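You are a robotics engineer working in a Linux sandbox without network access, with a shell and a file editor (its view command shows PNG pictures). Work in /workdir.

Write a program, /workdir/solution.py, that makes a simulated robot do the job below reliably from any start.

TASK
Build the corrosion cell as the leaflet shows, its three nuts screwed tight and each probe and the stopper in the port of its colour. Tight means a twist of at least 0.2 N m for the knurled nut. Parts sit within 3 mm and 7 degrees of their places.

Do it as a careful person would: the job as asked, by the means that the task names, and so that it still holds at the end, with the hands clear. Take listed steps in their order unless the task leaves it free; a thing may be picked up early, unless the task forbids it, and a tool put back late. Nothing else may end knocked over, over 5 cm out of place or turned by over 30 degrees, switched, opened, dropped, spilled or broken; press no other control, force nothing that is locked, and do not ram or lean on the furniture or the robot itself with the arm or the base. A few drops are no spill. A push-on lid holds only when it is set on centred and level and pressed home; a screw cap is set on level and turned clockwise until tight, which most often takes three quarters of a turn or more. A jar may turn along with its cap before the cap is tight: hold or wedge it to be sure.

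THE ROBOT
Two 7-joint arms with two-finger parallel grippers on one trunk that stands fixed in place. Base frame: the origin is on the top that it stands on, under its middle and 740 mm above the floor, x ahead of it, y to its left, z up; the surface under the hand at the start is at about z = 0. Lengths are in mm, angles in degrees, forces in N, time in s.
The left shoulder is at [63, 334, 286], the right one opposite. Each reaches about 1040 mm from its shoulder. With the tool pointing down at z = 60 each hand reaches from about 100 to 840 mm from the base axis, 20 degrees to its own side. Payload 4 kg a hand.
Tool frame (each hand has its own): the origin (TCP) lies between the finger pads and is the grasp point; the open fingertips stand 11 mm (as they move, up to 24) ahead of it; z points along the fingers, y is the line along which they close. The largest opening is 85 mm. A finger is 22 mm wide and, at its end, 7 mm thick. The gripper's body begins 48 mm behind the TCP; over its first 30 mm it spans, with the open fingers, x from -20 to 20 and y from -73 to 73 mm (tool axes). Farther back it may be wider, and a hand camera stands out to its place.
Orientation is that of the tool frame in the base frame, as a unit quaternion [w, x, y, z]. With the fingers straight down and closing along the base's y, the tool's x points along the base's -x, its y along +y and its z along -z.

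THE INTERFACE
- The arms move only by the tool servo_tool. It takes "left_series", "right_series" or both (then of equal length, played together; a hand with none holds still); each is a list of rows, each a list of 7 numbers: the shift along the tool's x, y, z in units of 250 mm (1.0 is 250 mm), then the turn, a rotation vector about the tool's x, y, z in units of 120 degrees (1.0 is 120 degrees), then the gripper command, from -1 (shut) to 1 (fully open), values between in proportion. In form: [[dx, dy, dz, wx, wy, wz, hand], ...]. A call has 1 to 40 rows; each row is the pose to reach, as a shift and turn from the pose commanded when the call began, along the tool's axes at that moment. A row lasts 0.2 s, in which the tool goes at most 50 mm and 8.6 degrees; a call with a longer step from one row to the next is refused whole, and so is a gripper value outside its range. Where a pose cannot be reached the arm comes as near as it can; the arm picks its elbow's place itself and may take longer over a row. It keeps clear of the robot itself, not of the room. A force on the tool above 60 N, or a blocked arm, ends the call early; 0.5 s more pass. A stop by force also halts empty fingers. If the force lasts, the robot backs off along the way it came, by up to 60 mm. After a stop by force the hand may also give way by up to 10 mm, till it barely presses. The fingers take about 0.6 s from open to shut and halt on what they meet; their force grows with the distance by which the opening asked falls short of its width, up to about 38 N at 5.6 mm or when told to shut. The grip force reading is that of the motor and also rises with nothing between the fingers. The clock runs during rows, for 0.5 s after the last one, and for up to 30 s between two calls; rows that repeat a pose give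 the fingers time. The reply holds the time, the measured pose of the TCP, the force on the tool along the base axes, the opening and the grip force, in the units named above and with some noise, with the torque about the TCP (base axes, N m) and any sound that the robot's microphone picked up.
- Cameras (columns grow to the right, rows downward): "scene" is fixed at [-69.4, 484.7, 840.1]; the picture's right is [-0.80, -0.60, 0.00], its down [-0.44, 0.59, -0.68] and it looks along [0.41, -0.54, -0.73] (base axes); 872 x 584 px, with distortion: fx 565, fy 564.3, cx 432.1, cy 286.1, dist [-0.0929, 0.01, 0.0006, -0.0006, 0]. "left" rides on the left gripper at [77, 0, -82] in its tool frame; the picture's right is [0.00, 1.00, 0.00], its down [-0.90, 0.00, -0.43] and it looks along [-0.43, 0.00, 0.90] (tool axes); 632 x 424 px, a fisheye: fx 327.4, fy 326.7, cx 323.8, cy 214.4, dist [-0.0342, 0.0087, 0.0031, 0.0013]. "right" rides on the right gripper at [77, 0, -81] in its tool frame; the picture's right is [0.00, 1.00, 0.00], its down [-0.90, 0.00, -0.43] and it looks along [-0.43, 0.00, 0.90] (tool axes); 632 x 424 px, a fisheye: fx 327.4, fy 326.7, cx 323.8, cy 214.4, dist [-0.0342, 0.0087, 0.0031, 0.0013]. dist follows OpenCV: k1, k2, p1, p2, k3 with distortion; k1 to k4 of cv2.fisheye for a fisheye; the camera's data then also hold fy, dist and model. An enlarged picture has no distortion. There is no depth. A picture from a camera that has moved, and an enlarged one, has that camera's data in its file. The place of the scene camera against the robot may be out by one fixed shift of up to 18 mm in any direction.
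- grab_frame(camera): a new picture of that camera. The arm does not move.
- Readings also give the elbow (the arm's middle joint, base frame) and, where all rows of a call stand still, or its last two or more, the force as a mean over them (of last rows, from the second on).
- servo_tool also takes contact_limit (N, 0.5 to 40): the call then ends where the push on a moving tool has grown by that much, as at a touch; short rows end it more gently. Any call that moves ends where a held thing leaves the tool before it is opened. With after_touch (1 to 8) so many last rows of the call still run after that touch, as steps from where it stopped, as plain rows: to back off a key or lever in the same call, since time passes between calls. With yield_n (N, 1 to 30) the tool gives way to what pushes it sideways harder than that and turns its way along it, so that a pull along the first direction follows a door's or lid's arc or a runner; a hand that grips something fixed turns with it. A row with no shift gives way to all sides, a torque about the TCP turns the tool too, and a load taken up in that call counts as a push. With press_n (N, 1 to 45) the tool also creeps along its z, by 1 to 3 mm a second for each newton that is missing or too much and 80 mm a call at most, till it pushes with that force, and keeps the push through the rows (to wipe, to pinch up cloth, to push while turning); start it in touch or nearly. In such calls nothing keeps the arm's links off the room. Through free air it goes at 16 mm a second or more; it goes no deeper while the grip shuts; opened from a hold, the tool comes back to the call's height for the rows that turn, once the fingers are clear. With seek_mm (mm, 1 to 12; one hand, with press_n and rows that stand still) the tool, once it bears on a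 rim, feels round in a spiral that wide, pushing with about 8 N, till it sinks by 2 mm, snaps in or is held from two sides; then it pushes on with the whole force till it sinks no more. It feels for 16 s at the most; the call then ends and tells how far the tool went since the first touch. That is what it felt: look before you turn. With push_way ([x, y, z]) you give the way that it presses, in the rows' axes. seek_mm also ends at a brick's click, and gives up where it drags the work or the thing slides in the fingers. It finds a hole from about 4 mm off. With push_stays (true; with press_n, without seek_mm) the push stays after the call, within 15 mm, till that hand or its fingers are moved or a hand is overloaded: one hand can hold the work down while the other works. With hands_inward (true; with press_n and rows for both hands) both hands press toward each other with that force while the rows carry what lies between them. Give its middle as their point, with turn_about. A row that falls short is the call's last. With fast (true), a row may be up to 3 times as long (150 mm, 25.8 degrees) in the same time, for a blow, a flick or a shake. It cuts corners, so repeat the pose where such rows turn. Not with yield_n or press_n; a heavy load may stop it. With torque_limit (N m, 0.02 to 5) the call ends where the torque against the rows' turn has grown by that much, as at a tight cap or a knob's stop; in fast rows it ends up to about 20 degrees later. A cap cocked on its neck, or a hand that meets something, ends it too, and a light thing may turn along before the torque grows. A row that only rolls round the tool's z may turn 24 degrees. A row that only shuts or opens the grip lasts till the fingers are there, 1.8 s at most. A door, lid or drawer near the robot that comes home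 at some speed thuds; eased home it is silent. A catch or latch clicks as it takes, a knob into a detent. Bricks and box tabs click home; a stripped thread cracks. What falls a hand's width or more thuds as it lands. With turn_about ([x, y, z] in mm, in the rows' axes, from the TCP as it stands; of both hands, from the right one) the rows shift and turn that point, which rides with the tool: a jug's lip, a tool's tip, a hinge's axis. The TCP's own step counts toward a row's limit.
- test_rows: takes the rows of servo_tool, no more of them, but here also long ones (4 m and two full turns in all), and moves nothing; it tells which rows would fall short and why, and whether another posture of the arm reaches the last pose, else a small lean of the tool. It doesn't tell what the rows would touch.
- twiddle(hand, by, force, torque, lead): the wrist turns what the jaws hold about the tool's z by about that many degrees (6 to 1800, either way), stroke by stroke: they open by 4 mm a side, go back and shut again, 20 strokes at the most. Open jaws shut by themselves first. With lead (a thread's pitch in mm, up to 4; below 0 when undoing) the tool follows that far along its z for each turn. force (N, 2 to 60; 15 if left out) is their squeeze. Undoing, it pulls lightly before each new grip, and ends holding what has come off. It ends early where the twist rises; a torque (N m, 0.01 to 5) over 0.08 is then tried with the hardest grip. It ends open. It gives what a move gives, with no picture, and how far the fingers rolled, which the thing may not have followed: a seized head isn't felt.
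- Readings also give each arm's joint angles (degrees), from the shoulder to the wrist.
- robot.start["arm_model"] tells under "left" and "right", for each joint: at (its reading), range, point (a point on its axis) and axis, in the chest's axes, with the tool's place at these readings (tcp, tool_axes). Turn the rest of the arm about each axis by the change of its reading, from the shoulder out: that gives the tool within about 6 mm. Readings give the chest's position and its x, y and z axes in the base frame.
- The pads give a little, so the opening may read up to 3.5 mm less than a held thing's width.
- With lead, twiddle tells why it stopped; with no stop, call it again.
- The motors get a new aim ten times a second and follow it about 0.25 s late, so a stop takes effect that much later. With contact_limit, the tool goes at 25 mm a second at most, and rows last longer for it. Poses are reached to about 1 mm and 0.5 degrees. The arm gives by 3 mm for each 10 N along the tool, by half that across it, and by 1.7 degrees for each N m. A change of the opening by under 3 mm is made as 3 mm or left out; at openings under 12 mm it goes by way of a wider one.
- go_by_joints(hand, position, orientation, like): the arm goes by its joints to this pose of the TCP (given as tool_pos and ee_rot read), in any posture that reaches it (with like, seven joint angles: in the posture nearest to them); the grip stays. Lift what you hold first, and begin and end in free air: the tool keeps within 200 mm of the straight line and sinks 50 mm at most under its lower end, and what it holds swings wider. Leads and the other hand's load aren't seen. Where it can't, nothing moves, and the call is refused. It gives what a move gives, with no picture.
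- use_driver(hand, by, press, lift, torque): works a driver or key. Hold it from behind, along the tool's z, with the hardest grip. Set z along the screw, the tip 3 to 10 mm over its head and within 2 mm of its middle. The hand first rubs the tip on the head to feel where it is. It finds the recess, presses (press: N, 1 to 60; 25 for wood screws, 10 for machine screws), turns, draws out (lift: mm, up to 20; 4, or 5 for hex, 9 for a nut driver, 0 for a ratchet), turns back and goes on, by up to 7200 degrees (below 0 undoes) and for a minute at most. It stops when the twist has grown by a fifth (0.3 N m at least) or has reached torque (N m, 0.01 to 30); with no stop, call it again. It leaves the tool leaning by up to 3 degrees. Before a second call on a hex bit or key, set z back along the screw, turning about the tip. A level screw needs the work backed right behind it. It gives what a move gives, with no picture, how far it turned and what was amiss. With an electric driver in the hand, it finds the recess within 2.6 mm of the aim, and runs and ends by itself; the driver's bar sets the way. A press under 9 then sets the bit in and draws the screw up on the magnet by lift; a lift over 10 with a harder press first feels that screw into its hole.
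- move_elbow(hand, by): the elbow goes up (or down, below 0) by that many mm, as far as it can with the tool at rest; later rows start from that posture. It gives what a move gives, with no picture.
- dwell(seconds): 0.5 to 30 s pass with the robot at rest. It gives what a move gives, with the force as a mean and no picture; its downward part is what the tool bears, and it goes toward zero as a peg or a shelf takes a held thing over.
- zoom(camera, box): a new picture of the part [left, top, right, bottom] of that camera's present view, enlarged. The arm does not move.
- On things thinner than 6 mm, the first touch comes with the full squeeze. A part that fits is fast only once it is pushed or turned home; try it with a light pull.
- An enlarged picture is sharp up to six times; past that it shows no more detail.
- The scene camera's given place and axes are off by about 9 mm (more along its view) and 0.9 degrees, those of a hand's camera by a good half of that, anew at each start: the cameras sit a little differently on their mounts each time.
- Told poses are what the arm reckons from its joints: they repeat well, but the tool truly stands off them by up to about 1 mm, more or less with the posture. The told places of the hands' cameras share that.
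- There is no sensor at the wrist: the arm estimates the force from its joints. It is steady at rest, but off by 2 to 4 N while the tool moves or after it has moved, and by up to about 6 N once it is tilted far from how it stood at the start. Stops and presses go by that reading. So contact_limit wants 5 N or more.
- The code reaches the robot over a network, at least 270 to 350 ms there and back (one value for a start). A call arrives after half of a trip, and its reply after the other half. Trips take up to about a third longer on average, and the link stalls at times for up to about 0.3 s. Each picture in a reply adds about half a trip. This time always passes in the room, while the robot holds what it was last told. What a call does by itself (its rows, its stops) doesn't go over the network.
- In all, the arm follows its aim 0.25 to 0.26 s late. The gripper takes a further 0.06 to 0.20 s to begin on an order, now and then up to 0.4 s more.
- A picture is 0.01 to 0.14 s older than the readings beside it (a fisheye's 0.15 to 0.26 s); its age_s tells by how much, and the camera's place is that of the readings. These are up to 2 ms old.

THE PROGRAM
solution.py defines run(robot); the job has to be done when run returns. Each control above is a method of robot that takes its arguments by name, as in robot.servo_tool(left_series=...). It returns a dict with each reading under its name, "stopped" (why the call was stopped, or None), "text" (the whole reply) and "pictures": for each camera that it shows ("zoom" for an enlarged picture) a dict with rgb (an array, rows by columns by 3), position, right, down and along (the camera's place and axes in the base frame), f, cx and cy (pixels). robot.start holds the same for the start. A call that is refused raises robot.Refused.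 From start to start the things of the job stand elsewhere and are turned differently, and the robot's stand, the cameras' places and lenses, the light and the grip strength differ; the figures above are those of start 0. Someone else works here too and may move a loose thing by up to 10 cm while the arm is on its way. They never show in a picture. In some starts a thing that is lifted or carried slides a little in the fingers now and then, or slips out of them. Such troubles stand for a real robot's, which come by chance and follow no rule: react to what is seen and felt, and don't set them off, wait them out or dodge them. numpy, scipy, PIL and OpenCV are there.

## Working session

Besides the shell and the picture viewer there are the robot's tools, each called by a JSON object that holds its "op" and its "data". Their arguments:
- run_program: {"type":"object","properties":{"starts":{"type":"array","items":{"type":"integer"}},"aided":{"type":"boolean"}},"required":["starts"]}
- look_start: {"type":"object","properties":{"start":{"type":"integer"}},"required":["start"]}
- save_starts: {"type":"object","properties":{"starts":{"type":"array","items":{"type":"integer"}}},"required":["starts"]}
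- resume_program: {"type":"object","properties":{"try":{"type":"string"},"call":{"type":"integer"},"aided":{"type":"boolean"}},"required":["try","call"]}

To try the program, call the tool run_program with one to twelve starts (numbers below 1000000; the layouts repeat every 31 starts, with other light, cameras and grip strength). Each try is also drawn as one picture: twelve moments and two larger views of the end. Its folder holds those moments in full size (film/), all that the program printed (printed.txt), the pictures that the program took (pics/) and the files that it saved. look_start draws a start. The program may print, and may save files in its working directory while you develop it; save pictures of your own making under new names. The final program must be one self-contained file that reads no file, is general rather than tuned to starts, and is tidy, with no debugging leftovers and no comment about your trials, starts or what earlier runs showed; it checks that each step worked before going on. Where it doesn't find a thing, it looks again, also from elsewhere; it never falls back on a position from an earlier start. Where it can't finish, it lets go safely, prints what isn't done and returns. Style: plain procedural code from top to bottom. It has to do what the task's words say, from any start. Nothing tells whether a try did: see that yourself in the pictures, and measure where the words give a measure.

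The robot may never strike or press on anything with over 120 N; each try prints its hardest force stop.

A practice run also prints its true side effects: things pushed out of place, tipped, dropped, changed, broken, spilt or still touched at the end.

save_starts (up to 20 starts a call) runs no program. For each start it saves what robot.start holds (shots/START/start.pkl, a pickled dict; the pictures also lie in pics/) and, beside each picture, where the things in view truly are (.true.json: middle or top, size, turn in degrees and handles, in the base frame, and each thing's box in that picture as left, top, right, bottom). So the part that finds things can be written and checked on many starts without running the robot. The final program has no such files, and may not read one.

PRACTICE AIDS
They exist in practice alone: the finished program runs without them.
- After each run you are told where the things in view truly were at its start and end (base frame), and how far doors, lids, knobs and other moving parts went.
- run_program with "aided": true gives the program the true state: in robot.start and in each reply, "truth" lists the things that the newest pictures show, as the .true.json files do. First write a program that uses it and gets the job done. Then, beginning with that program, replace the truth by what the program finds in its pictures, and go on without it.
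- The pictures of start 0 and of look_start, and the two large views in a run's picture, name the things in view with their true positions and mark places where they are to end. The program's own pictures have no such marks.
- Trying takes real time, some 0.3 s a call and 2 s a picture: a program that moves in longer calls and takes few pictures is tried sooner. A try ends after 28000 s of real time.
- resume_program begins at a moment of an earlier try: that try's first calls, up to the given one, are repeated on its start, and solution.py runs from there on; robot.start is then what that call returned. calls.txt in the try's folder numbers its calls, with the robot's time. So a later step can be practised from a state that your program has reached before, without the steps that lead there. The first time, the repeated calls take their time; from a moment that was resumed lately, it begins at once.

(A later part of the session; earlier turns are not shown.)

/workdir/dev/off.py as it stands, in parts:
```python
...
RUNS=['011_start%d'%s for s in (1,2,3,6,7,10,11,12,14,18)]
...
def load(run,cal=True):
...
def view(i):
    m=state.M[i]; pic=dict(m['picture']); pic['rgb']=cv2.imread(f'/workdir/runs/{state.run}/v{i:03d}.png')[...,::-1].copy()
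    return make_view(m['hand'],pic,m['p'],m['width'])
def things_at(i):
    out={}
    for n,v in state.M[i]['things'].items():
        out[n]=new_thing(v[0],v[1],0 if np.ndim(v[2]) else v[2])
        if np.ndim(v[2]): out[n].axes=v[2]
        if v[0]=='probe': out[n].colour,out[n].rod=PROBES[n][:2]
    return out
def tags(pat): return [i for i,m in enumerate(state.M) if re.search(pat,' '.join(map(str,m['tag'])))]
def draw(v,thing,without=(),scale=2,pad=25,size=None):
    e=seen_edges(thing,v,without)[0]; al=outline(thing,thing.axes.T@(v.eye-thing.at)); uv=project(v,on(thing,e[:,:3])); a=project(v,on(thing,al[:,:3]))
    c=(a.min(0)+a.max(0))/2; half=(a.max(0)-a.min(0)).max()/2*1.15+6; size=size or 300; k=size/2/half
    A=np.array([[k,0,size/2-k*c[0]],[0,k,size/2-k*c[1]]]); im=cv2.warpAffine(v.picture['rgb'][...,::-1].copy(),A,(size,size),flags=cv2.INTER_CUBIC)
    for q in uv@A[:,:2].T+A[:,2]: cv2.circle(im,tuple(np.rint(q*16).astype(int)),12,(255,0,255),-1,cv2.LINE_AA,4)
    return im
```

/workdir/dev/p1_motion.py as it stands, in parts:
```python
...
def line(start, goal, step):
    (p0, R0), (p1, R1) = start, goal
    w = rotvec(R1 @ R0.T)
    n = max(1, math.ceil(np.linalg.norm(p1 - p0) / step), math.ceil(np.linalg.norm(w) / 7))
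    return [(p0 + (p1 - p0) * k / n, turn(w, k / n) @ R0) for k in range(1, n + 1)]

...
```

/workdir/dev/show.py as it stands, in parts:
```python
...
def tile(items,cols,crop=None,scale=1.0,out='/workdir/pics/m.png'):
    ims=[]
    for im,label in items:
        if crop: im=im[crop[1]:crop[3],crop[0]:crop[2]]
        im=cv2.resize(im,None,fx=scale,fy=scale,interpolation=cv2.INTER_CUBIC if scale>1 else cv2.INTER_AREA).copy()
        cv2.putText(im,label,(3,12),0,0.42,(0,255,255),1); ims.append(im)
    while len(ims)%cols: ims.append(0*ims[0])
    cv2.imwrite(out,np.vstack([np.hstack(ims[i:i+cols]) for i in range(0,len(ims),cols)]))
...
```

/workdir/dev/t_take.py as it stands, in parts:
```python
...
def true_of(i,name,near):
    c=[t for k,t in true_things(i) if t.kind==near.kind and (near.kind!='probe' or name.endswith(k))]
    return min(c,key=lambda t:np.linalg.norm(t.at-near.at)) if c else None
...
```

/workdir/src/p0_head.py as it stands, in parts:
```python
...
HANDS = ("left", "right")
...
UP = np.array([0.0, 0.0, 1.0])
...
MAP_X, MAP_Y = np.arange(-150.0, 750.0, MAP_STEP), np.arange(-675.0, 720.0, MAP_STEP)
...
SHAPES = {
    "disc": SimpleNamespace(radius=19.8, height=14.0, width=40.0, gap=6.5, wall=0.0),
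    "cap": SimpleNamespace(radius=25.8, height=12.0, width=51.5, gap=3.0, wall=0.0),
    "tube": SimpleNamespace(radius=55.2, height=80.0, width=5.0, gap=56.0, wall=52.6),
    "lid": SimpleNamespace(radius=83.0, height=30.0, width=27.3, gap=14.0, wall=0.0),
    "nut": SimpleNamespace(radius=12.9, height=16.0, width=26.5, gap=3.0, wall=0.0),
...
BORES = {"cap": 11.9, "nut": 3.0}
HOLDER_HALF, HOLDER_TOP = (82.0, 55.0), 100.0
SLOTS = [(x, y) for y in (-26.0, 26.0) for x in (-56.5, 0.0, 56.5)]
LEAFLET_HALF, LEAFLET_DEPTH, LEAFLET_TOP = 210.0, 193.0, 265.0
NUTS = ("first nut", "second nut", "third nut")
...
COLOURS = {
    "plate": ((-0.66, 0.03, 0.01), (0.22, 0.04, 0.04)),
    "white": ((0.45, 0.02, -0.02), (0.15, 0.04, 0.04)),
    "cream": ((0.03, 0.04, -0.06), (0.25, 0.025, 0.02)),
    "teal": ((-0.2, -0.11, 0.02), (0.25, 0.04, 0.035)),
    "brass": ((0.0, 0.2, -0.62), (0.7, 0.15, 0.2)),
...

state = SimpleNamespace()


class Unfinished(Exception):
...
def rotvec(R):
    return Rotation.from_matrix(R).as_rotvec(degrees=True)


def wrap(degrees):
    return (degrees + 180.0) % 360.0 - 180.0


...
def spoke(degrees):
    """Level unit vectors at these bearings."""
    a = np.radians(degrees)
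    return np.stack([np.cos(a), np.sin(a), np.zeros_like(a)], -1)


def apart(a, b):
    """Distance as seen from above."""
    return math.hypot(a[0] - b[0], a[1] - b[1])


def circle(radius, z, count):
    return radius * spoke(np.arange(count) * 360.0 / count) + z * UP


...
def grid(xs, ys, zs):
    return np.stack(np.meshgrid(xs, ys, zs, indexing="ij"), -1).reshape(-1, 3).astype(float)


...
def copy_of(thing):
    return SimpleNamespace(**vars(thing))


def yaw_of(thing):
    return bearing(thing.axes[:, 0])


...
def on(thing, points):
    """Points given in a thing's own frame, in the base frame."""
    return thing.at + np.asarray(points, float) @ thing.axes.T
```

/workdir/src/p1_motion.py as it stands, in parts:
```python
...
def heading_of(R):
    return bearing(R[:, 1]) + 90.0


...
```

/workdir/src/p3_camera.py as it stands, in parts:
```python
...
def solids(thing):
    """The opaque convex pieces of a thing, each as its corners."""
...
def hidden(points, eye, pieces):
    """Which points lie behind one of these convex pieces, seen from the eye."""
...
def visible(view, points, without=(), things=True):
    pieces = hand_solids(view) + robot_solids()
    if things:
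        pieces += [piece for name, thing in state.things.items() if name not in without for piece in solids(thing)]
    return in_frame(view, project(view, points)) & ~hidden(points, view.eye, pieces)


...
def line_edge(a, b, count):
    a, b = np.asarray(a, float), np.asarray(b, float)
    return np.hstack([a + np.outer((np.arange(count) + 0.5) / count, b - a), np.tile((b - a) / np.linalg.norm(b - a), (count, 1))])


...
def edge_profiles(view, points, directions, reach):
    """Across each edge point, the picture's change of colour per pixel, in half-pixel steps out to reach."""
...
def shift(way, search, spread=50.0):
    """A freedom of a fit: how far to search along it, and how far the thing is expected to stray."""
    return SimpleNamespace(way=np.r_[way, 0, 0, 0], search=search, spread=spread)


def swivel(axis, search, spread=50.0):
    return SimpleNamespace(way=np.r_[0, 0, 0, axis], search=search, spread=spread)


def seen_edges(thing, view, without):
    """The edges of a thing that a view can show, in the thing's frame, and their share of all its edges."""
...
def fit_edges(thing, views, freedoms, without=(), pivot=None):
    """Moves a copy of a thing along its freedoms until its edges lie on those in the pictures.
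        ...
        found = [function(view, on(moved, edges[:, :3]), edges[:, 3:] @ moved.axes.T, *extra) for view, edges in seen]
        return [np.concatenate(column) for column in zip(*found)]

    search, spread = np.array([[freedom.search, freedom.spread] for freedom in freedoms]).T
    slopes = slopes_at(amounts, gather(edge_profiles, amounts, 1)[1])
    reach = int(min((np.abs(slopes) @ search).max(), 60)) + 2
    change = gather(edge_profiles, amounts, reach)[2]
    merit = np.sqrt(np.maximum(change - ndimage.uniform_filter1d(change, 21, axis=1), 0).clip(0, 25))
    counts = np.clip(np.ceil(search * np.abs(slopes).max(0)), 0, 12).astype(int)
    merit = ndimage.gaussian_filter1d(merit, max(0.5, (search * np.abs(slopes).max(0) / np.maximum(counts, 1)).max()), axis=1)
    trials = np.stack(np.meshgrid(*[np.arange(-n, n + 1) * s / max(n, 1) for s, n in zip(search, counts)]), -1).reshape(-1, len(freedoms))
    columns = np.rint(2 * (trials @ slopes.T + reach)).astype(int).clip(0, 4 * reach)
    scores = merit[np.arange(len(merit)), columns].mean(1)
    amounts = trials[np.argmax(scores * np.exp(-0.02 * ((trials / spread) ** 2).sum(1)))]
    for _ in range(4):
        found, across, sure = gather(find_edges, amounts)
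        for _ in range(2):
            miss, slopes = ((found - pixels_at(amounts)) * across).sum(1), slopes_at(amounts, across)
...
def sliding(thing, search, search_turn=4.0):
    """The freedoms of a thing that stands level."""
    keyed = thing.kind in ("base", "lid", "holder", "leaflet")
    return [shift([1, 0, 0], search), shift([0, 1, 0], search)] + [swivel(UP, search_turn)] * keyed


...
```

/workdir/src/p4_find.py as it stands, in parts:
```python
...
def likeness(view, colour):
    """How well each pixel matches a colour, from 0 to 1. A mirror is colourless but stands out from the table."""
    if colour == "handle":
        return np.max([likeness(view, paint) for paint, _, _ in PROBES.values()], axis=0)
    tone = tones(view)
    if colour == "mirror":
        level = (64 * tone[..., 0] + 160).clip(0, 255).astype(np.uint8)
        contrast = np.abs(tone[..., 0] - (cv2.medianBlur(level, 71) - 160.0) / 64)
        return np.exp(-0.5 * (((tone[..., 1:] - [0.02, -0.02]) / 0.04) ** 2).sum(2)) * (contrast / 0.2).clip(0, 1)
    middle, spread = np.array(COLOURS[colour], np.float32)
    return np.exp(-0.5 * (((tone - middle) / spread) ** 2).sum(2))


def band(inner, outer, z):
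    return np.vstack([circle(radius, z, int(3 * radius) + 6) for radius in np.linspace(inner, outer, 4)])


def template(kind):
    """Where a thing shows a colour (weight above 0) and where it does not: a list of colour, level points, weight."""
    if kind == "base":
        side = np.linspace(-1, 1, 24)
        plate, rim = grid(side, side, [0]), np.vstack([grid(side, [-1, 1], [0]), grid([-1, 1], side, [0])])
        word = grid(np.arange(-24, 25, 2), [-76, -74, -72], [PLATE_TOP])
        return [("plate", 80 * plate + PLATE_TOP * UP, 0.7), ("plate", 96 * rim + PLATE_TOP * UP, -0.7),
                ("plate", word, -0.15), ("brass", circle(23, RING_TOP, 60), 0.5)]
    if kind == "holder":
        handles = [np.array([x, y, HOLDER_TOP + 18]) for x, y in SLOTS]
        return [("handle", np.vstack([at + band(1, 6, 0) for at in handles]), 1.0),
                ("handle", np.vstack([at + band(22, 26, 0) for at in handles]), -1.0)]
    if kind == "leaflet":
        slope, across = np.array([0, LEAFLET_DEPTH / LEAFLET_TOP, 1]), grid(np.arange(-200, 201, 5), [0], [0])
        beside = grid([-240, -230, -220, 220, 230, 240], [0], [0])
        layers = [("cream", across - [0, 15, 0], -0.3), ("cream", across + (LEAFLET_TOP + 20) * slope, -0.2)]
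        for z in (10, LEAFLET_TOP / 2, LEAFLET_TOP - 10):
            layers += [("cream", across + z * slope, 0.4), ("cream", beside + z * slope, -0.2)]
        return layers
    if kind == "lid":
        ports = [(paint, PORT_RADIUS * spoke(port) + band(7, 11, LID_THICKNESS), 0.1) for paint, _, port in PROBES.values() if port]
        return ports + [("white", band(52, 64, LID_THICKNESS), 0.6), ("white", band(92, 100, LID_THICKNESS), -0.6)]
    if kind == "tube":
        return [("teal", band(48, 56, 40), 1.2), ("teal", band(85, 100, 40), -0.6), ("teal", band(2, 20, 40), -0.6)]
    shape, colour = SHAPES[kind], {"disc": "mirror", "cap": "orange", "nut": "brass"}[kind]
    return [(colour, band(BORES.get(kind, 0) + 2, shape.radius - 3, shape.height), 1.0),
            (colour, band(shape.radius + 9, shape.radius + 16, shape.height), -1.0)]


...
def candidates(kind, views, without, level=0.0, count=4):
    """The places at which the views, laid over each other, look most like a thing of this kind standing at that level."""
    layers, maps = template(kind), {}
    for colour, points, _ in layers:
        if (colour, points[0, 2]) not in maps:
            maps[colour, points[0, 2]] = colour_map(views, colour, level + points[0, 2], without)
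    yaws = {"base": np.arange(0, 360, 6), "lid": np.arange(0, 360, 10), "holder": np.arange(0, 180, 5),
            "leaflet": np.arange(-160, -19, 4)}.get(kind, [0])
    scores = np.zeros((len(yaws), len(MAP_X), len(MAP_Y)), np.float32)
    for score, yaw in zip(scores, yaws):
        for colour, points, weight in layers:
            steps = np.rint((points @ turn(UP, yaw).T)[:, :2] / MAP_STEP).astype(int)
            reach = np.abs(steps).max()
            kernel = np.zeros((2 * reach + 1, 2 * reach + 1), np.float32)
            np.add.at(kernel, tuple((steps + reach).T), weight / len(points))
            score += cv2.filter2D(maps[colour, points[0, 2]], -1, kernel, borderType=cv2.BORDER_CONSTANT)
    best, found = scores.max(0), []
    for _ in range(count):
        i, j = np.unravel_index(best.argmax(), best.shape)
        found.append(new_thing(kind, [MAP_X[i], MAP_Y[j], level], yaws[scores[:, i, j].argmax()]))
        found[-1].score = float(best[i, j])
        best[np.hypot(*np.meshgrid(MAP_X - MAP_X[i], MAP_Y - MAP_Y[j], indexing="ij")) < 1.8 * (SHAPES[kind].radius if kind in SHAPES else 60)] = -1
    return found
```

View /workdir/pics/m.png

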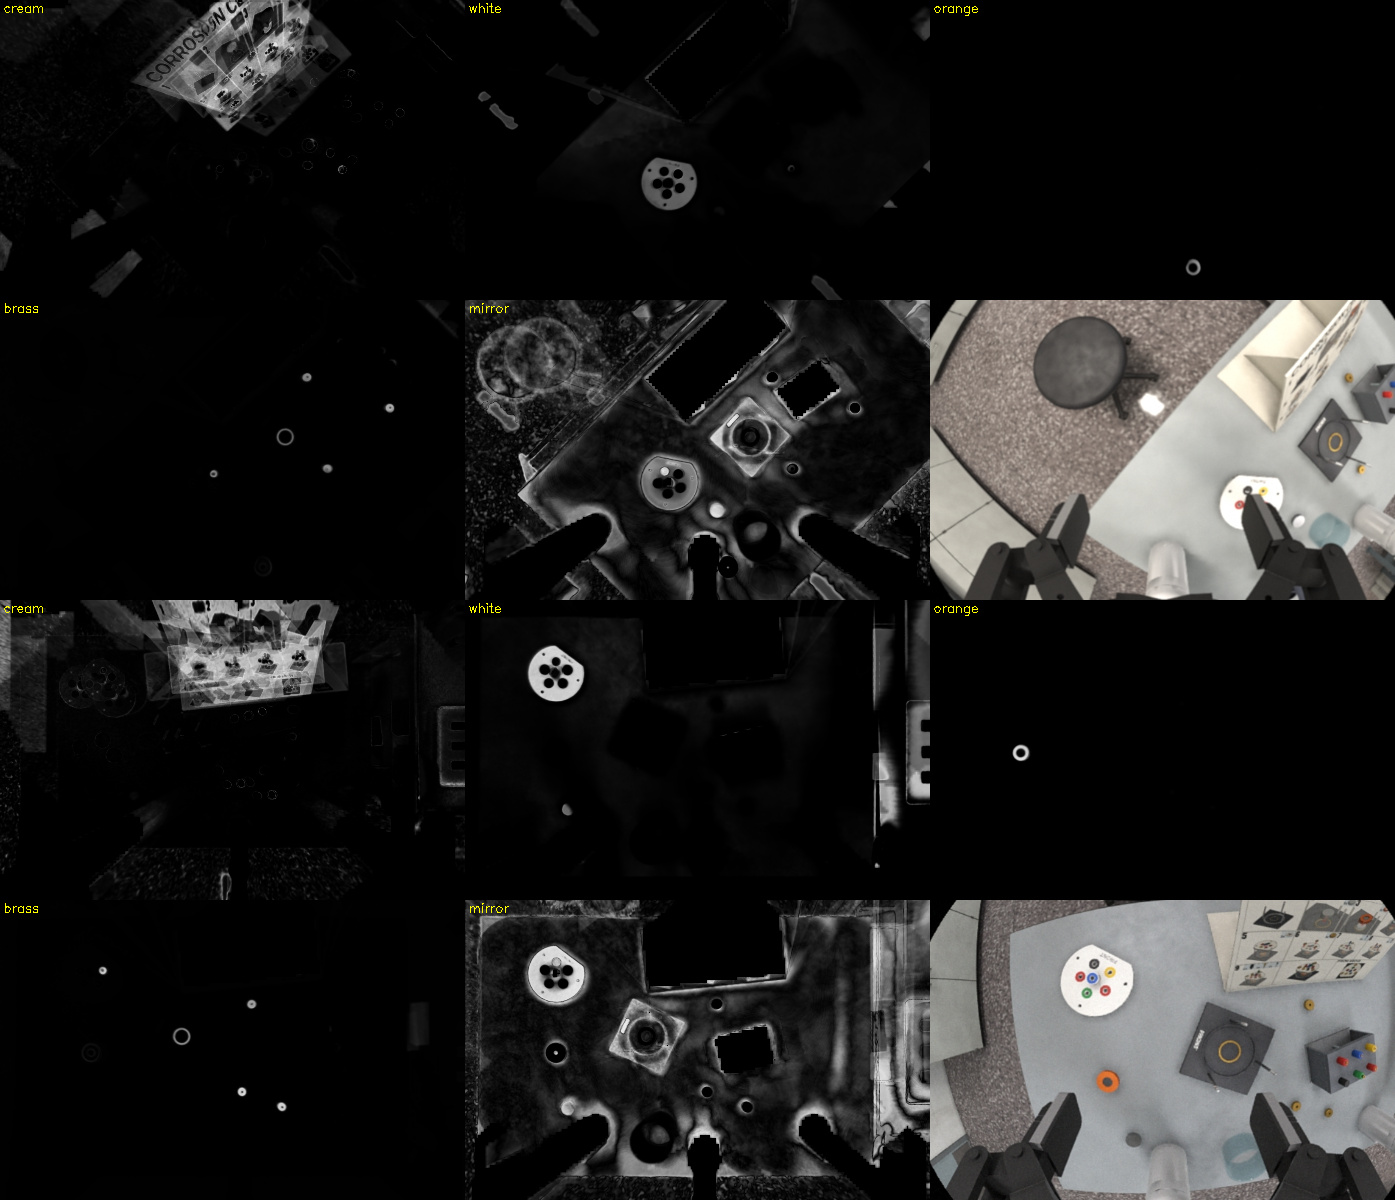

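```bash
cd /workdir && python3 - <<'EOF'
p='src/p4_find.py'; s=open(p).read()
s=s.replace('''    """How well each pixel matches a colour, from 0 to 1. A mirror is colourless but stands out from the table."""''','''    """How well each pixel matches a colour, from 0 to 1. The mirror disc has no colour of its own, only an edge."""''')
a=s.index('    if colour == "mirror":'); b=s.index('    middle, spread = np.array(COLOURS')
s=s[:a]+'''    if colour == "edge":
        slope = np.hypot(*np.gradient(tone[..., 0]))
        return slope ** 2 / (slope ** 2 + 0.02 ** 2)
'''+s[b:]
s=s.replace('''    shape, colour = SHAPES[kind], {"disc": "mirror", "cap": "orange", "nut": "brass"}[kind]
''','''    shape, colour = SHAPES[kind], {"disc": "edge", "cap": "orange", "nut": "brass"}[kind]
    if kind == "disc":
        return [(colour, circle(shape.radius, shape.height, 60), 1.3), (colour, band(2, 13, shape.height), -1.0),
                (colour, band(30, 38, shape.height), -0.5)]
''')
s=s.replace('''    best, found = scores.max(0), []
''','''    cells = grid(MAP_X, MAP_Y, [level + 2])
    taken = hidden(cells, 1e6 * UP, [piece for name, thing in state.things.items() if name not in without for piece in solids(thing)])
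    best, found = scores.max(0) - taken.reshape(scores.shape[1:]), []
''')
s+='''

def nearest_views(thing, views, without, count=3):
    """The views that show most of a thing, and from nearest by."""
    worth = [seen_edges(thing, view, without)[1] / np.linalg.norm(view.eye - thing.at) for view in views]
    return [views[i] for i in np.argsort(worth)[::-1][:count]]


def locate(name, kind, views, level=0.0):
    """Finds a thing anywhere at a level, and tells whether it did."""
    fits = []
    for candidate in candidates(kind, views, [name], level):
        if candidate.score > 0.15 and (not fits or candidate.score > 0.6 * fits[0].score):
            chosen = nearest_views(candidate, views, [name])
            rough = fit_edges(candidate, chosen, sliding(candidate, 10, 5), [name])
            fits.append(fit_edges(rough, chosen, sliding(rough, 2, 1), [name]))
    fits = [fit for fit in fits if fit.support > LEAST_SUPPORT[kind]]
    if fits:
        state.things[name] = max(fits, key=lambda fit: fit.score * fit.support)
    return fits
'''
open(p,'w').write(s)
p='src/p3_camera.py'; s=open(p).read()
s=s.replace('''    counts = np.clip(np.ceil(search * np.abs(slopes).max(0)), 0, 12).astype(int)
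''','''    counts = np.clip(np.ceil(search * np.abs(slopes).max(0)), 0, (12, 12, 12, 8, 4, 2, 2)[np.count_nonzero(search)]).astype(int)
''')
open(p,'w').write(s)
p='src/p0_head.py'; s=open(p).read()
s=s.replace('''
state = SimpleNamespace()
''','''# The share of a thing's edges that a picture must bear out.
LEAST_SUPPORT = {"base": 0.3, "holder": 0.05, "leaflet": 0.05, "lid": 0.4, "tube": 0.1, "disc": 0.1, "cap": 0.3, "nut": 0.3, "probe": 0.3}

state = SimpleNamespace()
''')
open(p,'w').write(s)
EOF
cat > dev/t_find.py <<'EOF'
exec(open('/workdir/dev/t_take.py').read())
cal=int(sys.argv[1]); kinds=sys.argv[2].split(',')
for run in sys.argv[3:] or RUNS:
    M=load(run,cal); T=things_at(tags('^cal')[0]); vs=[view(i) for i in tags('start|survey')]; t0=time.time(); line=[]
    for k in kinds:
        for n in NUTS if k=='nut' else [k]:
            fits=locate(n,k,vs)
            if not fits: line.append(k+' NONE'); continue
            f=state.things[n]; t=min([t for t in T.values() if t.kind==k],key=lambda t:apart(t.at,f.at))
            line.append('%s %.0f%s %.2f,%.2f'%(k[:4],apart(t.at,f.at),'/%.0f'%wrap(yaw_of(f)-yaw_of(t)) if k in('base','lid','holder','leaflet') else '',f.score,f.support))
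        o=[g for g in fits if apart(g.at,f.at)>20]
        if o: g=max(o,key=lambda g:g.score*g.support); line[-1]+='(%.2f,%.2f)'%(g.score,g.support)
    print(run[-2:],'|'.join(line),'%.0fs'%(time.time()-t0),flush=True)
EOF
K=leaflet,base,holder,lid,cap,tube,nut,disc; python3 dev/t_find.py 1 $K 011_start{1,2,3,6,7} & python3 dev/t_find.py 1 $K 011_start{10,11,12,14,18} > /tmp/o.txt; wait; cat /tmp/o.txt
```

```text
t1 leaf 8/3 0.44,0.35(0.32,0.22)|base 1/1 0.69,0.79|hold 5/-180 0.46,0.51|lid 2/0 0.38,0.88|cap 2 0.35,0.92|tube 1 0.61,0.26|nut 1 0.73,0.68|nut 1 0.46,0.71|nut 2 0.36,0.74(0.31,0.72)|disc 4 0.52,0.47(0.33,0.23) 13s
t2 leaf 4/-0 0.49,0.46(0.36,0.36)|base 0/0 0.63,0.94|hold 5/-179 0.49,0.68|lid 1/0 0.41,0.88|cap 1 0.66,0.91|tube 1 0.70,0.34|nut 1 0.81,0.82|nut 1 0.68,0.92|nut 1 0.60,0.85(0.38,0.83)|disc 1 0.55,0.70 13s
t3 leaf 15/-8 0.49,0.37(0.38,0.21)|base 1/0 0.49,0.90|hold 4/-180 0.41,0.61|lid 0/-0 0.44,0.95|cap 0 0.42,0.93|tube 1 0.67,0.41|nut 1 0.77,0.90|nut 1 0.69,0.95|nut 2 0.69,0.82|disc 1 0.76,0.71 13s
t6 leaf 7/0 0.49,0.50(0.33,0.39)|base 0/0 0.62,0.97|hold 4/180 0.50,0.64|lid 1/0 0.44,0.91|cap 1 0.28,0.95|tube 0 0.57,0.39|nut 1 0.80,0.89|nut 1 0.77,0.92|nut 0 0.44,0.89(0.31,0.95)|disc 0 0.65,0.74 13s
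t7 leaf 4/-0 0.56,0.40(0.40,0.19)|base 2/-0 0.60,0.89|hold 6/179 0.52,0.55|lid 1/-0 0.48,0.95|cap 2 0.67,0.93|tube 2 0.84,0.34|nut 2 0.78,0.78|nut 2 0.76,0.79|nut 0 0.60,0.76|disc 2 0.40,0.75(0.33,0.22) 13s
10 leaf 10/-2 0.49,0.36(0.37,0.24)|base 1/0 0.61,0.91|hold 5/-180 0.47,0.68|lid 1/-0 0.53,0.99|cap 1 0.66,0.92|tube 0 0.68,0.34|nut 1 0.76,0.88|nut 0 0.68,0.80|nut 1 0.54,0.82|disc 2 0.65,0.82 13s
11 leaf 4/-0 0.49,0.48(0.36,0.43)|base 1/-0 0.60,0.69|hold 5/-180 0.45,0.59|lid 1/0 0.48,0.96|cap 1 0.66,0.92|tube 0 0.69,0.39|nut 1 0.76,0.94|nut 1 0.77,0.91|nut 0 0.76,0.80|disc 1 0.43,0.60(0.47,0.38) 13s
12 leaf 3/2 0.53,0.44(0.37,0.45)|base 0/-0 0.68,0.89|hold 3/180 0.46,0.60|lid 0/0 0.58,0.97|cap 1 0.64,0.93|tube 0 0.71,0.43|nut 1 0.81,0.85|nut 2 0.73,0.88|nut 0 0.38,0.80(0.34,0.89)|disc 0 0.84,0.87 13s
14 leaf 6/2 0.52,0.41(0.36,0.28)|base 1/-0 0.63,0.97|hold 5/180 0.43,0.57|lid 1/-0 0.49,0.97|cap 1 0.69,0.94|tube 0 0.68,0.38|nut 2 0.78,0.93|nut 1 0.69,0.85|nut 1 0.59,0.79|disc 0 0.76,0.83 13s
18 leaf 1/-0 0.36,0.48(0.31,0.26)|base 1/-0 0.57,0.92|hold 5/179 0.42,0.58|lid 1/0 0.24,0.93|cap 1 0.34,0.96|tube 1 0.77,0.42|nut 1 0.62,0.87|nut 1 0.49,0.89|nut 1 0.47,0.89|disc 0 0.69,0.73 13s
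```

```bash
cd /workdir && cat > /tmp/a.py <<'EOF'
exec(open('/workdir/dev/t_take.py').read())
ims=[]
for run in ('011_start3','011_start7','011_start12'):
    M=load(run); state.things=T=things_at(tags('^cal')[0]); vs=[view(i) for i in tags('start|survey|cal')]
    for n in ('leaflet','holder'):
        for v in nearest_views(T[n],vs,[n],2): ims.append((draw(v,T[n],[n],size=380),run[-2:]))
tile(ims,4)
EOF
python3 /tmp/a.py
```

```text
(no output)
```

View /workdir/pics/m.png

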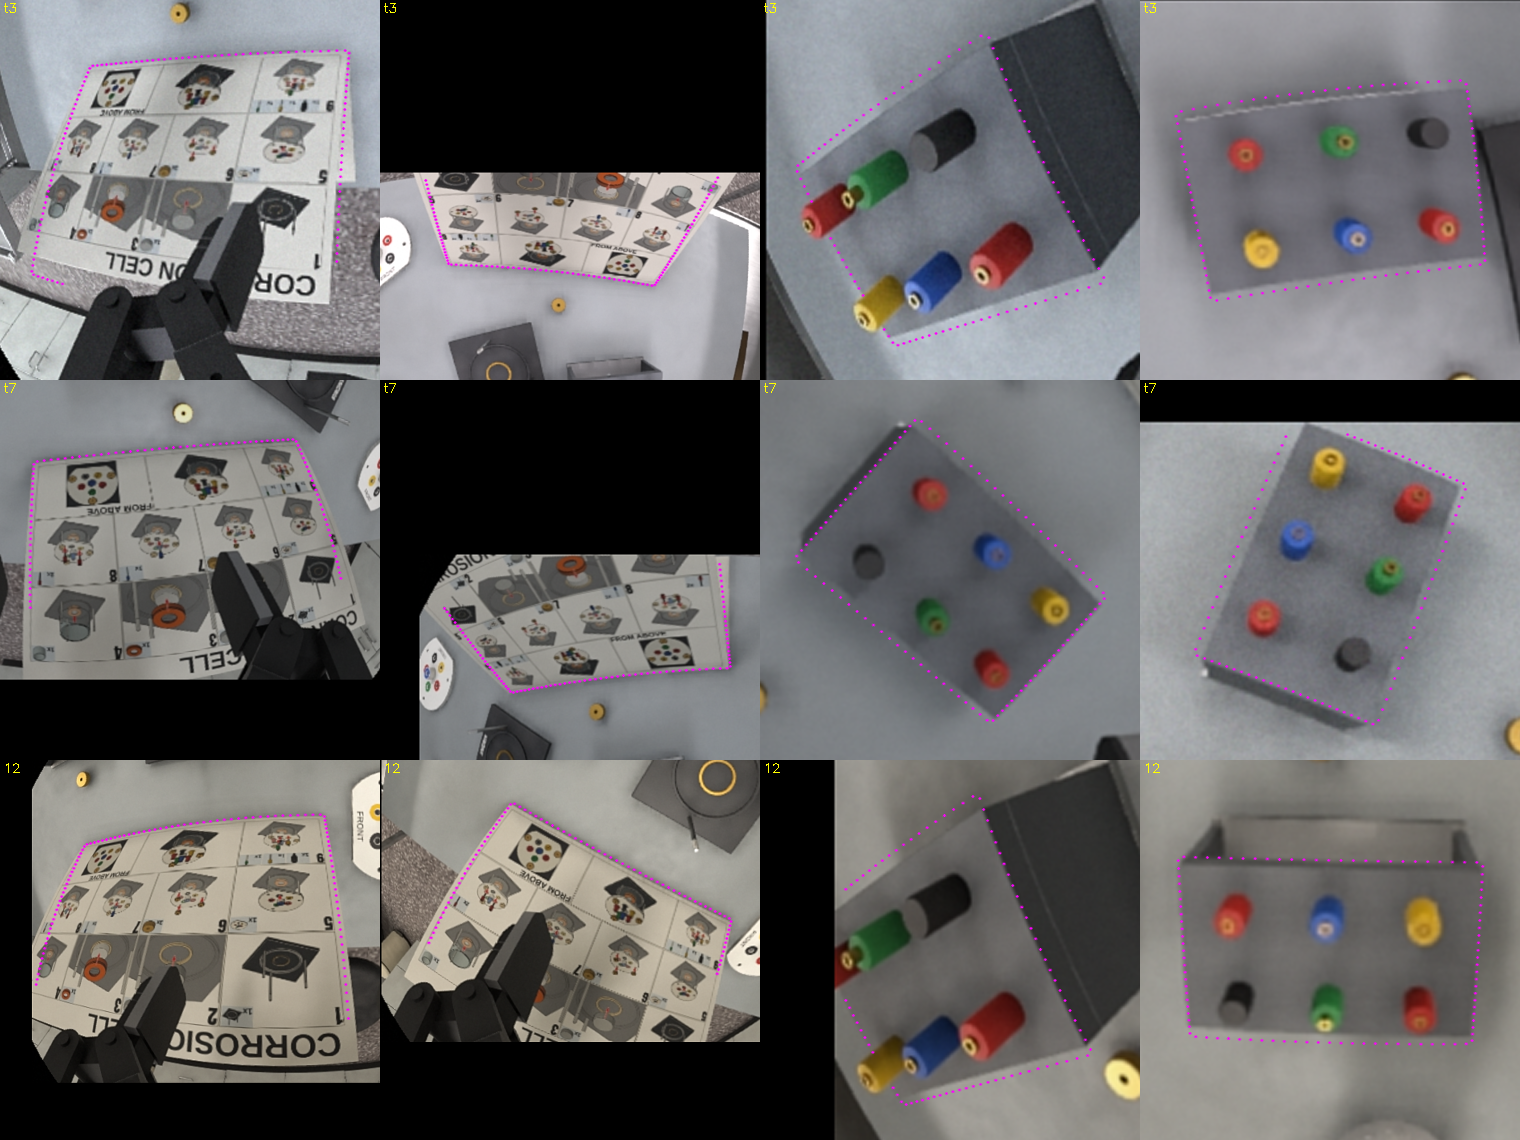

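```bash
cd /workdir && cat > /tmp/a.py <<'EOF'
exec(open('/workdir/dev/t_take.py').read())
ds=np.arange(70,200,10); acc=np.zeros(len(ds)); hx=np.arange(78,85,.5); hy=np.arange(47,56,.5); ax=np.zeros(len(hx)); ay=np.zeros((2,len(hy))); data=[]
def strength(v,t,e,n):
    p=on(t,e[:,:3]); ok=visible(v,p,[n])
    return np.sqrt(edge_profiles(v,p[ok],e[ok,3:]@t.axes.T,2)[2].max(1)).sum() if ok.sum()>2 else 0
def strength0(v,t,e,n):
    p=on(t,e[:,:3]); ok=visible(v,p,[n])
    return np.sqrt(edge_profiles(v,p[ok],e[ok,3:]@t.axes.T,1)[2][:,2]).sum() if ok.sum()>2 else 0
tops=np.arange(255,275,2); at=np.zeros((len(ds),len(tops)))
for run in RUNS:
    M=load(run); state.things=T=things_at(tags('^cal')[0]); vs=[view(i) for i in tags('start|survey')]
    for v in vs:
        for k,d in enumerate(ds):
            for s in (-210,210): acc[k]+=strength(v,T['leaflet'],line_edge([s,0,0],[s,d,265],30),'leaflet')
        for k,x in enumerate(hx):
            for s in (-1,1): ax[k]+=strength0(v,T['holder'],line_edge([s*x,-45,100],[s*x,45,100],20),'holder')
        for k,y in enumerate(hy):
            for j,s in enumerate((-1,1)): ay[j,k]+=strength0(v,T['holder'],line_edge([-75,s*y,100],[75,s*y,100],20),'holder')
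print(dict(zip(ds.tolist(),acc.round().tolist()))); print(dict(zip(hx.tolist(),ax.round().tolist()))); print(dict(zip(hy.tolist(),ay.round().T.tolist())))
EOF
python3 /tmp/a.py; grep -h -A12 '"leaflet"' shots/0/pics/000_scene.true.json | tr -d ' \n' | cut -c1-400
```

```text
{70: 8899.0, 80: 9066.0, 90: 9282.0, 100: 9426.0, 110: 9714.0, 120: 10315.0, 130: 11364.0, 140: 12513.0, 150: 12750.0, 160: 11359.0, 170: 9791.0, 180: 9180.0, 190: 8838.0}
{78.0: 3371.0, 78.5: 3865.0, 79.0: 4483.0, 79.5: 5168.0, 80.0: 5897.0, 80.5: 6557.0, 81.0: 7092.0, 81.5: 7459.0, 82.0: 7609.0, 82.5: 7535.0, 83.0: 7225.0, 83.5: 6764.0, 84.0: 6143.0, 84.5: 5465.0}
{47.0: [1704.0, 2235.0], 47.5: [1956.0, 2601.0], 48.0: [2233.0, 2988.0], 48.5: [2507.0, 3369.0], 49.0: [2740.0, 3692.0], 49.5: [2899.0, 3896.0], 50.0: [3009.0, 3961.0], 50.5: [3047.0, 3900.0], 51.0: [3023.0, 3739.0], 51.5: [2927.0, 3517.0], 52.0: [2750.0, 3276.0], 52.5: [2539.0, 3063.0], 53.0: [2311.0, 2864.0], 53.5: [2062.0, 2685.0], 54.0: [1867.0, 2530.0], 54.5: [1696.0, 2400.0], 55.0: [1571.0, 2290.0], 55.5: [1472.0, 2199.0]}
{"time_s":0.0,"things":[{"name":"cellbase","centre":[326.0,-121.0,61.0],"size":[170.0,170.0,121.0],"yaw":25.0,"tilt":0,"foot_top_z":[0.0,121.0],"box":[422,253,510,350]},{"name":"polishedsampledisc","centre":[212.0,123.0,7.0],"size":[40.0,40.0,14.0],"yaw":100.0,"tilt":0,"foot_top_z":[0.0,14.0],"box":[420,416,445,440]},{"name":"maskingcap","centre":[154.0,-48.0,6.0],"size":[51.0,51.0,12.0],"yaw":-12
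```

```bash
cd /workdir && sed -i 's/HOLDER_HALF, HOLDER_TOP = (82.0, 55.0), 100.0/HOLDER_HALF, HOLDER_TOP = (82.0, 50.3), 100.0/; s/LEAFLET_HALF, LEAFLET_DEPTH, LEAFLET_TOP = 210.0, 193.0, 265.0/LEAFLET_HALF, LEAFLET_DEPTH, LEAFLET_TOP = 210.0, 145.0, 264.0/' src/p0_head.py
cat > dev/t_held.py <<'EOF'
exec(open('/workdir/dev/t_take.py').read())
ims=[]; res={}
def held_fit(thing,v,name):
    fr=[shift(UP,10,4.0),shift(spoke(heading_of(v.R)),0,0.7),shift(v.R[:,1],0,0.7)]
    if thing.kind in('lid','tube'): fr+=[swivel(v.R[:,1],5,2.0),swivel(spoke(heading_of(v.R)),0,1.0)]
    if thing.kind=='lid': fr+=[swivel(UP,0,1.0)]
    return fit_edges(thing,[v],fr,[name],pivot=v.p+12*v.R[:,2])
for run in sys.argv[2:] or RUNS:
    M=load(run)
    for i in tags('^gripped '+sys.argv[1]):
        name=M[i]['tag'][1]; state.things=things_at(i); t=state.things[name]
        if t.kind=='probe' and run.endswith('14'): continue
        t=fit_edges(t,[view(i-1)],sliding(t,5),[name]); v=view(i); at0=v.R.T@(t.at-v.p); ax0=v.R.T@t.axes; line=''; T0=true_of(i,name,t); tz0=T0.at[2]-v.p[2]
        for j in range(i,i+4):
            if M[j]['tag'][0] not in('gripped','lifted','deliver') or M[j]['width']<3: break
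            v=view(j); state.things=things_at(j); g=copy_of(t); g.at=v.p+v.R@at0; g.axes=v.R@ax0
            f=held_fit(g,v,name); d=v.R.T@(f.at-g.at); r=v.R.T@rotvec(f.axes@g.axes.T); T=true_of(j,name,g); dz=(tz0-(T.at[2]-v.p[2])) if T else np.nan
            res.setdefault((t.kind,j-i),[]).append([*d,*r,f.support,dz]); 
            if abs(dz)>1.6 or np.abs(d).max()>1.6 or np.abs(r).max()>1.2: print(run[-2:],j,name,j-i,d,r,'%.2f true dz %.1f'%(f.support,dz))
            if j-i in (1,3): ims.append((draw(v,f,[name],size=190),'%s %d %.1f %.1f s%.2f'%(run[-2:],j,d[0],d[2],f.support)))
for k,r in sorted(res.items()):
    r=np.array(r); r=r[np.abs(r[:,7])<1.6]; print(k,len(r),'mean',r.mean(0)[:7],'sd',r.std(0)[:6],'minsup',r[:,6].min().round(2))
tile(ims[:40],8)
EOF
python3 dev/t_held.py '' | cut -c1-170; python3 dev/t_held.py '(disc|cap|tube|lid|first nut|ref|port)' 011_start7 011_start10 >/dev/null
```

```text
t1 40 cap 0 [-0.03  1.66  0.02] [0. 0. 0.] 0.83 true dz 0.0
t1 41 cap 1 [-0.18  1.64  0.25] [0. 0. 0.] 0.89 true dz -0.7
t1 42 cap 2 [0.04 1.65 1.75] [0. 0. 0.] 0.84 true dz 2.0
t1 43 cap 3 [0.22 1.67 1.54] [0. 0. 0.] 0.90 true dz 2.4
t1 48 tube 0 [-1.64  0.52 -0.1 ] [-0.2  -1.09 -0.  ] 0.29 true dz 0.0
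t1 49 tube 1 [-1.48  0.08  0.49] [-0.01 -1.   -0.  ] 0.40 true dz 1.6
t1 57 lid 0 [ 0.92  0.32 -1.78] [-0.11  0.55  0.08] 0.81 true dz 0.0
t1 58 lid 1 [ 0.88  0.3  -1.77] [-0.09  0.51  0.12] 0.75 true dz 0.3
t1 59 lid 2 [ 0.86  0.23 -1.8 ] [-0.06  0.44  0.1 ] 0.79 true dz 0.0
t1 60 lid 3 [ 0.87  0.19 -1.82] [-0.02  0.45  0.18] 0.77 true dz 0.2
t1 128 reference electrode 0 [ 0.96 -0.61 -1.79] [0. 0. 0.] 0.64 true dz 0.0
t1 129 reference electrode 1 [ 0.97 -0.6  -1.66] [0. 0. 0.] 0.62 true dz -0.2
t1 130 reference electrode 2 [ 0.01 -0.77  1.66] [0. 0. 0.] 0.59 true dz 1.4
t1 168 gas tube 0 [ 0.81 -0.3  -2.13] [0. 0. 0.] 0.45 true dz 0.0
t1 170 gas tube 2 [ 0.99 -0.45 -2.11] [0. 0. 0.] 0.67 true dz -0.1
t1 171 gas tube 3 [ 0.84  0.01 -1.68] [0. 0. 0.] 0.47 true dz -0.1
t2 27 disc 1 [ 1.3  -0.49 -2.85] [0. 0. 0.] 0.83 true dz -0.1
t2 28 disc 2 [ 0.8  -0.49 -2.16] [0. 0. 0.] 0.90 true dz 0.1
t2 29 disc 3 [ 0.54 -0.52 -1.97] [0. 0. 0.] 0.50 true dz -0.4
t2 67 lid 0 [ 0.85 -0.41 -1.75] [0.22 0.18 0.12] 0.84 true dz 0.0
t2 68 lid 1 [ 0.85 -0.41 -1.72] [0.23 0.2  0.13] 0.85 true dz -0.4
t2 69 lid 2 [ 0.76 -0.4  -1.7 ] [0.19 0.07 0.12] 0.81 true dz 0.0
t2 70 lid 3 [ 0.76 -0.41 -1.68] [0.19 0.11 0.13] 0.82 true dz 1.1
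t2 137 reference electrode 0 [ 1.06 -0.29 -1.65] [0. 0. 0.] 0.56 true dz 0.0
t2 138 reference electrode 1 [ 1.22 -0.26 -1.8 ] [0. 0. 0.] 0.69 true dz 0.3
t2 154 second graphite electrode 1 [ 0.77  0.91 -2.06] [0. 0. 0.] 0.38 true dz 0.0
t2 156 second graphite electrode 3 [ 0.37  0.41 -1.82] [0. 0. 0.] 0.25 true dz 0.0
t2 177 gas tube 0 [ 0.64  0.12 -2.82] [0. 0. 0.] 0.39 true dz 0.0
t2 178 gas tube 1 [ 1.07 -0.1  -2.94] [0. 0. 0.] 0.74 true dz -0.8
t2 179 gas tube 2 [ 0.91 -0.21 -2.79] [0. 0. 0.] 0.77 true dz -0.2
t2 180 gas tube 3 [ 1.06 -0.15 -2.9 ] [0. 0. 0.] 0.85 true dz -0.6
t3 52 lid 0 [ 1.27 -0.57 -1.74] [ 0.14  0.75 -0.27] 0.80 true dz 0.0
t3 53 lid 1 [ 1.28 -0.57 -1.75] [ 0.16  0.76 -0.39] 0.80 true dz 0.1
t3 54 lid 2 [ 1.27 -0.58 -1.77] [ 0.17  0.72 -0.41] 0.79 true dz -0.2
t3 55 lid 3 [ 1.25 -0.59 -1.76] [ 0.18  0.71 -0.4 ] 0.79 true dz 0.1
t3 130 reference electrode 0 [ 0.65  0.07 -1.83] [0. 0. 0.] 0.38 true dz 0.0
t3 131 reference electrode 1 [ 0.72 -0.1  -1.86] [0. 0. 0.] 0.44 true dz -0.2
t3 132 reference electrode 2 [ 1.15  0.   -1.88] [0. 0. 0.] 0.80 true dz 0.2
t3 133 reference electrode 3 [ 1.   -0.1  -1.66] [0. 0. 0.] 0.57 true dz 0.2
t3 138 first graphite electrode 0 [ 1.02 -0.72 -1.79] [0. 0. 0.] 0.66 true dz 0.0
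t3 139 first graphite electrode 1 [ 0.78 -0.73 -1.63] [0. 0. 0.] 0.60 true dz -0.6
t3 140 first graphite electrode 2 [ 0.48 -0.78 -1.62] [0. 0. 0.] 0.47 true dz -0.1
t3 141 first graphite electrode 3 [ 0.59 -0.73 -1.71] [0. 0. 0.] 0.48 true dz 0.3
t3 146 second graphite electrode 0 [ 0.99  0.53 -2.66] [0. 0. 0.] 0.84 true dz 0.0
t3 147 second graphite electrode 1 [ 0.83  0.62 -1.82] [0. 0. 0.] 0.60 true dz -0.5
t3 148 second graphite electrode 2 [ 0.97  0.52 -2.47] [0. 0. 0.] 0.71 true dz 0.1
t3 149 second graphite electrode 3 [ 1.07  0.56 -2.48] [0. 0. 0.] 0.76 true dz -0.3
t3 162 temperature probe 0 [ 0.99  0.06 -2.15] [0. 0. 0.] 0.63 true dz 0.0
t3 163 temperature probe 1 [ 0.92  0.13 -2.12] [0. 0. 0.] 0.58 true dz 0.4
t3 164 temperature probe 2 [ 1.04  0.16 -2.12] [0. 0. 0.] 0.58 true dz -0.4
t3 165 temperature probe 3 [ 1.13  0.25 -2.21] [0. 0. 0.] 0.76 true dz 0.0
t3 170 gas tube 0 [ 0.96  0.41 -1.94] [0. 0. 0.] 0.58 true dz 0.0Traceback (most recent call last):
  File "/workdir/dev/t_held.py", line 15, in <module>
    if M[j]['tag'][0] not in('gripped','lifted','deliver') or M[j]['width']<3: break
       ~^^^
IndexError: list index out of range
```

View /workdir/pics/m.png

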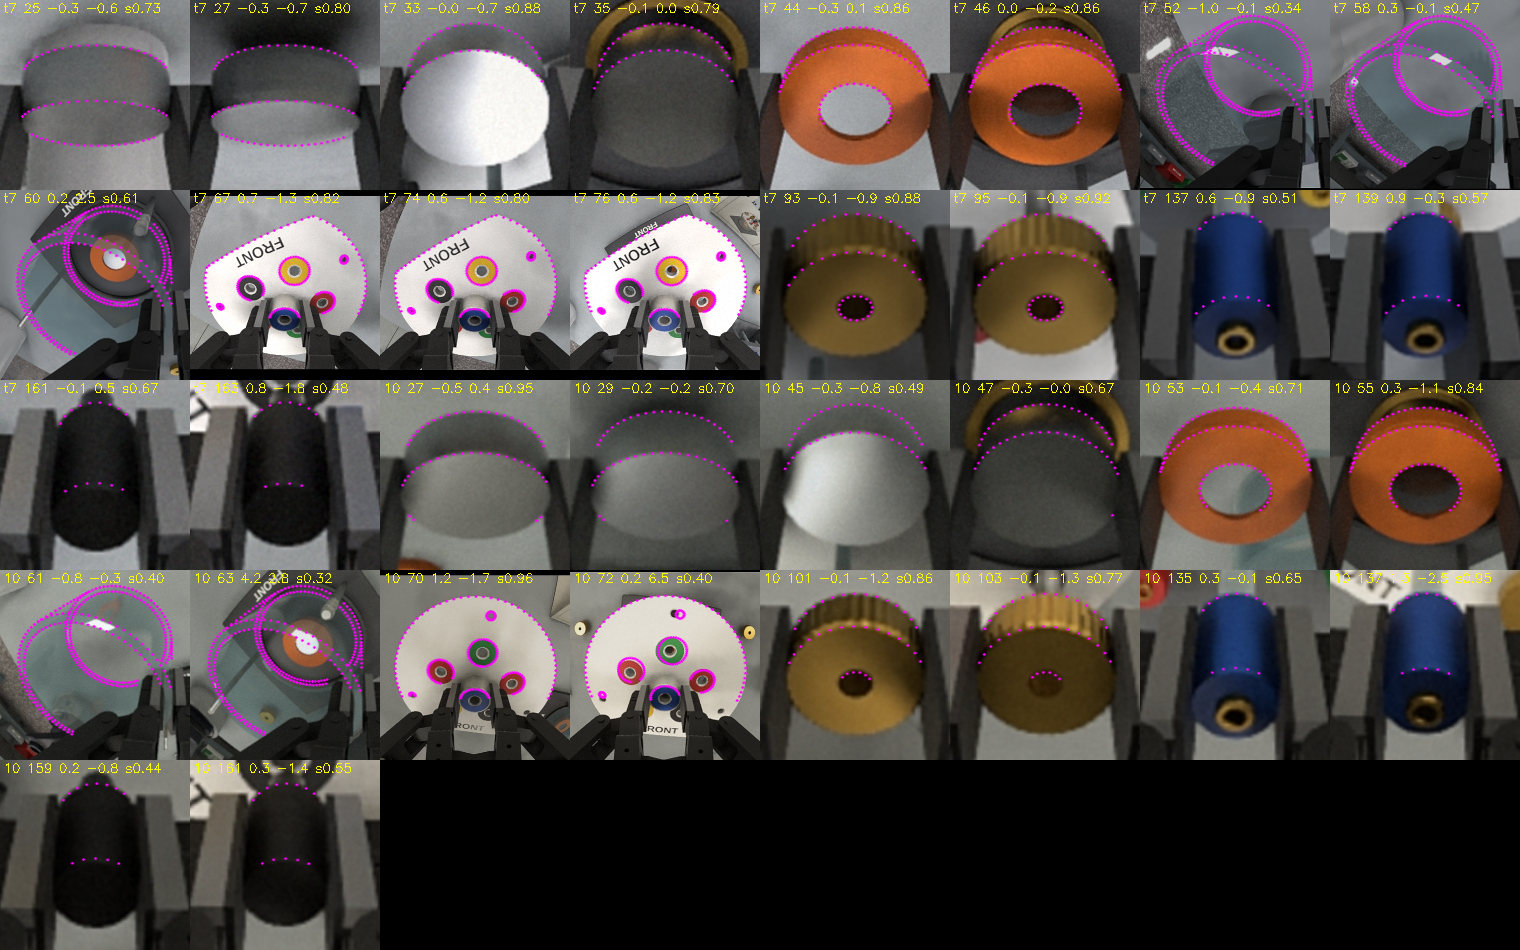

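```bash
cd /workdir && cat > /tmp/a.py <<'EOF'
exec(open('/workdir/dev/t_take.py').read())
res={}
for run in RUNS:
    M=load(run)
    for i in tags('^take|^study|^after (disc|lid)|^stand'):
        name=M[i]['tag'][1]; state.things=things_at(i); T=true_of(i,name,state.things[name])
        if T is None or apart(T.at,state.things[name].at)>10 or run.endswith('14'): continue
        v=view(i); g=fit_edges(T,[v],sliding(T,4),[name]); f=fit_edges(g,[v],sliding(g,0,0)+[shift(UP,0,10)],[name])
        res.setdefault((T.kind,M[i]['tag'][0],M[i]['tag'][2] if len(M[i]['tag'])>2 else ''),[]).append([(f.at-T.at)[2],(v.R.T@(f.at-T.at))[0],(v.R.T@(g.at-T.at))[0],np.linalg.norm(v.eye-on(T,SHAPES[T.kind].height*UP if T.kind in SHAPES else 14*UP))])
for k,r in sorted(res.items(),key=str):
    r=np.array(r); print(k,len(r),'dz,dx free,dx fixed,dist: mean',r.mean(0),'sd',r.std(0))
m=np.array([pickle.load(open(f'/workdir/runs/{r}/mounts.pkl','rb'))[h] for r in RUNS for h in HANDS]); print(m.mean(0),m.std(0))
EOF
python3 /tmp/a.py
```

```text
('base', 'study', '') 10 dz,dx free,dx fixed,dist: mean [ -0.31  -0.37  -0.34 302.53] sd [0.33 0.67 0.66 7.75]
('cap', 'take', 0) 13 dz,dx free,dx fixed,dist: mean [  1.1    0.07  -0.46 163.34] sd [0.29 0.75 0.7  7.68]
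('cap', 'take', 45) 14 dz,dx free,dx fixed,dist: mean [  1.1   -0.06  -0.41 240.24] sd [0.36 0.76 0.75 7.66]
('disc', 'after', '') 13 dz,dx free,dx fixed,dist: mean [  0.3   -0.58  -0.65 223.14] sd [2.37 0.69 0.44 7.54]
('disc', 'take', 0) 16 dz,dx free,dx fixed,dist: mean [ -1.02  -0.98  -0.48 164.17] sd [0.42 0.62 0.64 6.68]
('disc', 'take', 45) 16 dz,dx free,dx fixed,dist: mean [ -3.15  -1.45  -0.47 241.93] sd [0.96 0.62 0.67 6.67]
('lid', 'after', '') 8 dz,dx free,dx fixed,dist: mean [  2.32  -0.02  -0.87 218.21] sd [0.26 0.67 0.63 9.29]
('lid', 'take', 0) 10 dz,dx free,dx fixed,dist: mean [  1.89   0.19  -0.7  157.98] sd [0.3  0.77 0.7  7.97]
('lid', 'take', 45) 10 dz,dx free,dx fixed,dist: mean [  2.38   0.42  -0.37 235.51] sd [0.26 0.78 0.76 8.04]
('nut', 'stand', '') 115 dz,dx free,dx fixed,dist: mean [  1.48   0.58  -0.18 173.68] sd [1.47 1.13 0.65 7.26]
('nut', 'take', 0) 29 dz,dx free,dx fixed,dist: mean [ -0.02  -0.55  -0.53 161.51] sd [1.51 1.15 0.67 7.79]
('nut', 'take', 45) 30 dz,dx free,dx fixed,dist: mean [ -1.39  -0.81  -0.35 239.18] sd [2.53 1.13 0.7  7.57]
('probe', 'take', 0) 48 dz,dx free,dx fixed,dist: mean [  2.32   1.05  -0.23 153.91] sd [0.73 0.76 0.63 7.23]
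('probe', 'take', 45) 48 dz,dx free,dx fixed,dist: mean [  3.11   0.83  -0.21 230.89] sd [1.48 0.91 0.68 7.41]
('tube', 'take', 0) 9 dz,dx free,dx fixed,dist: mean [  0.35   0.04  -0.03 157.56] sd [0.21 0.42 0.4  7.05]
('tube', 'take', 45) 10 dz,dx free,dx fixed,dist: mean [  0.19   0.07   0.01 232.56] sd [0.49 0.44 0.37 7.42]
[ 0.78  0.17 -0.74 -0.04 -0.04 -0.12] [4.16 2.97 6.44 0.29 0.31 0.24]
```

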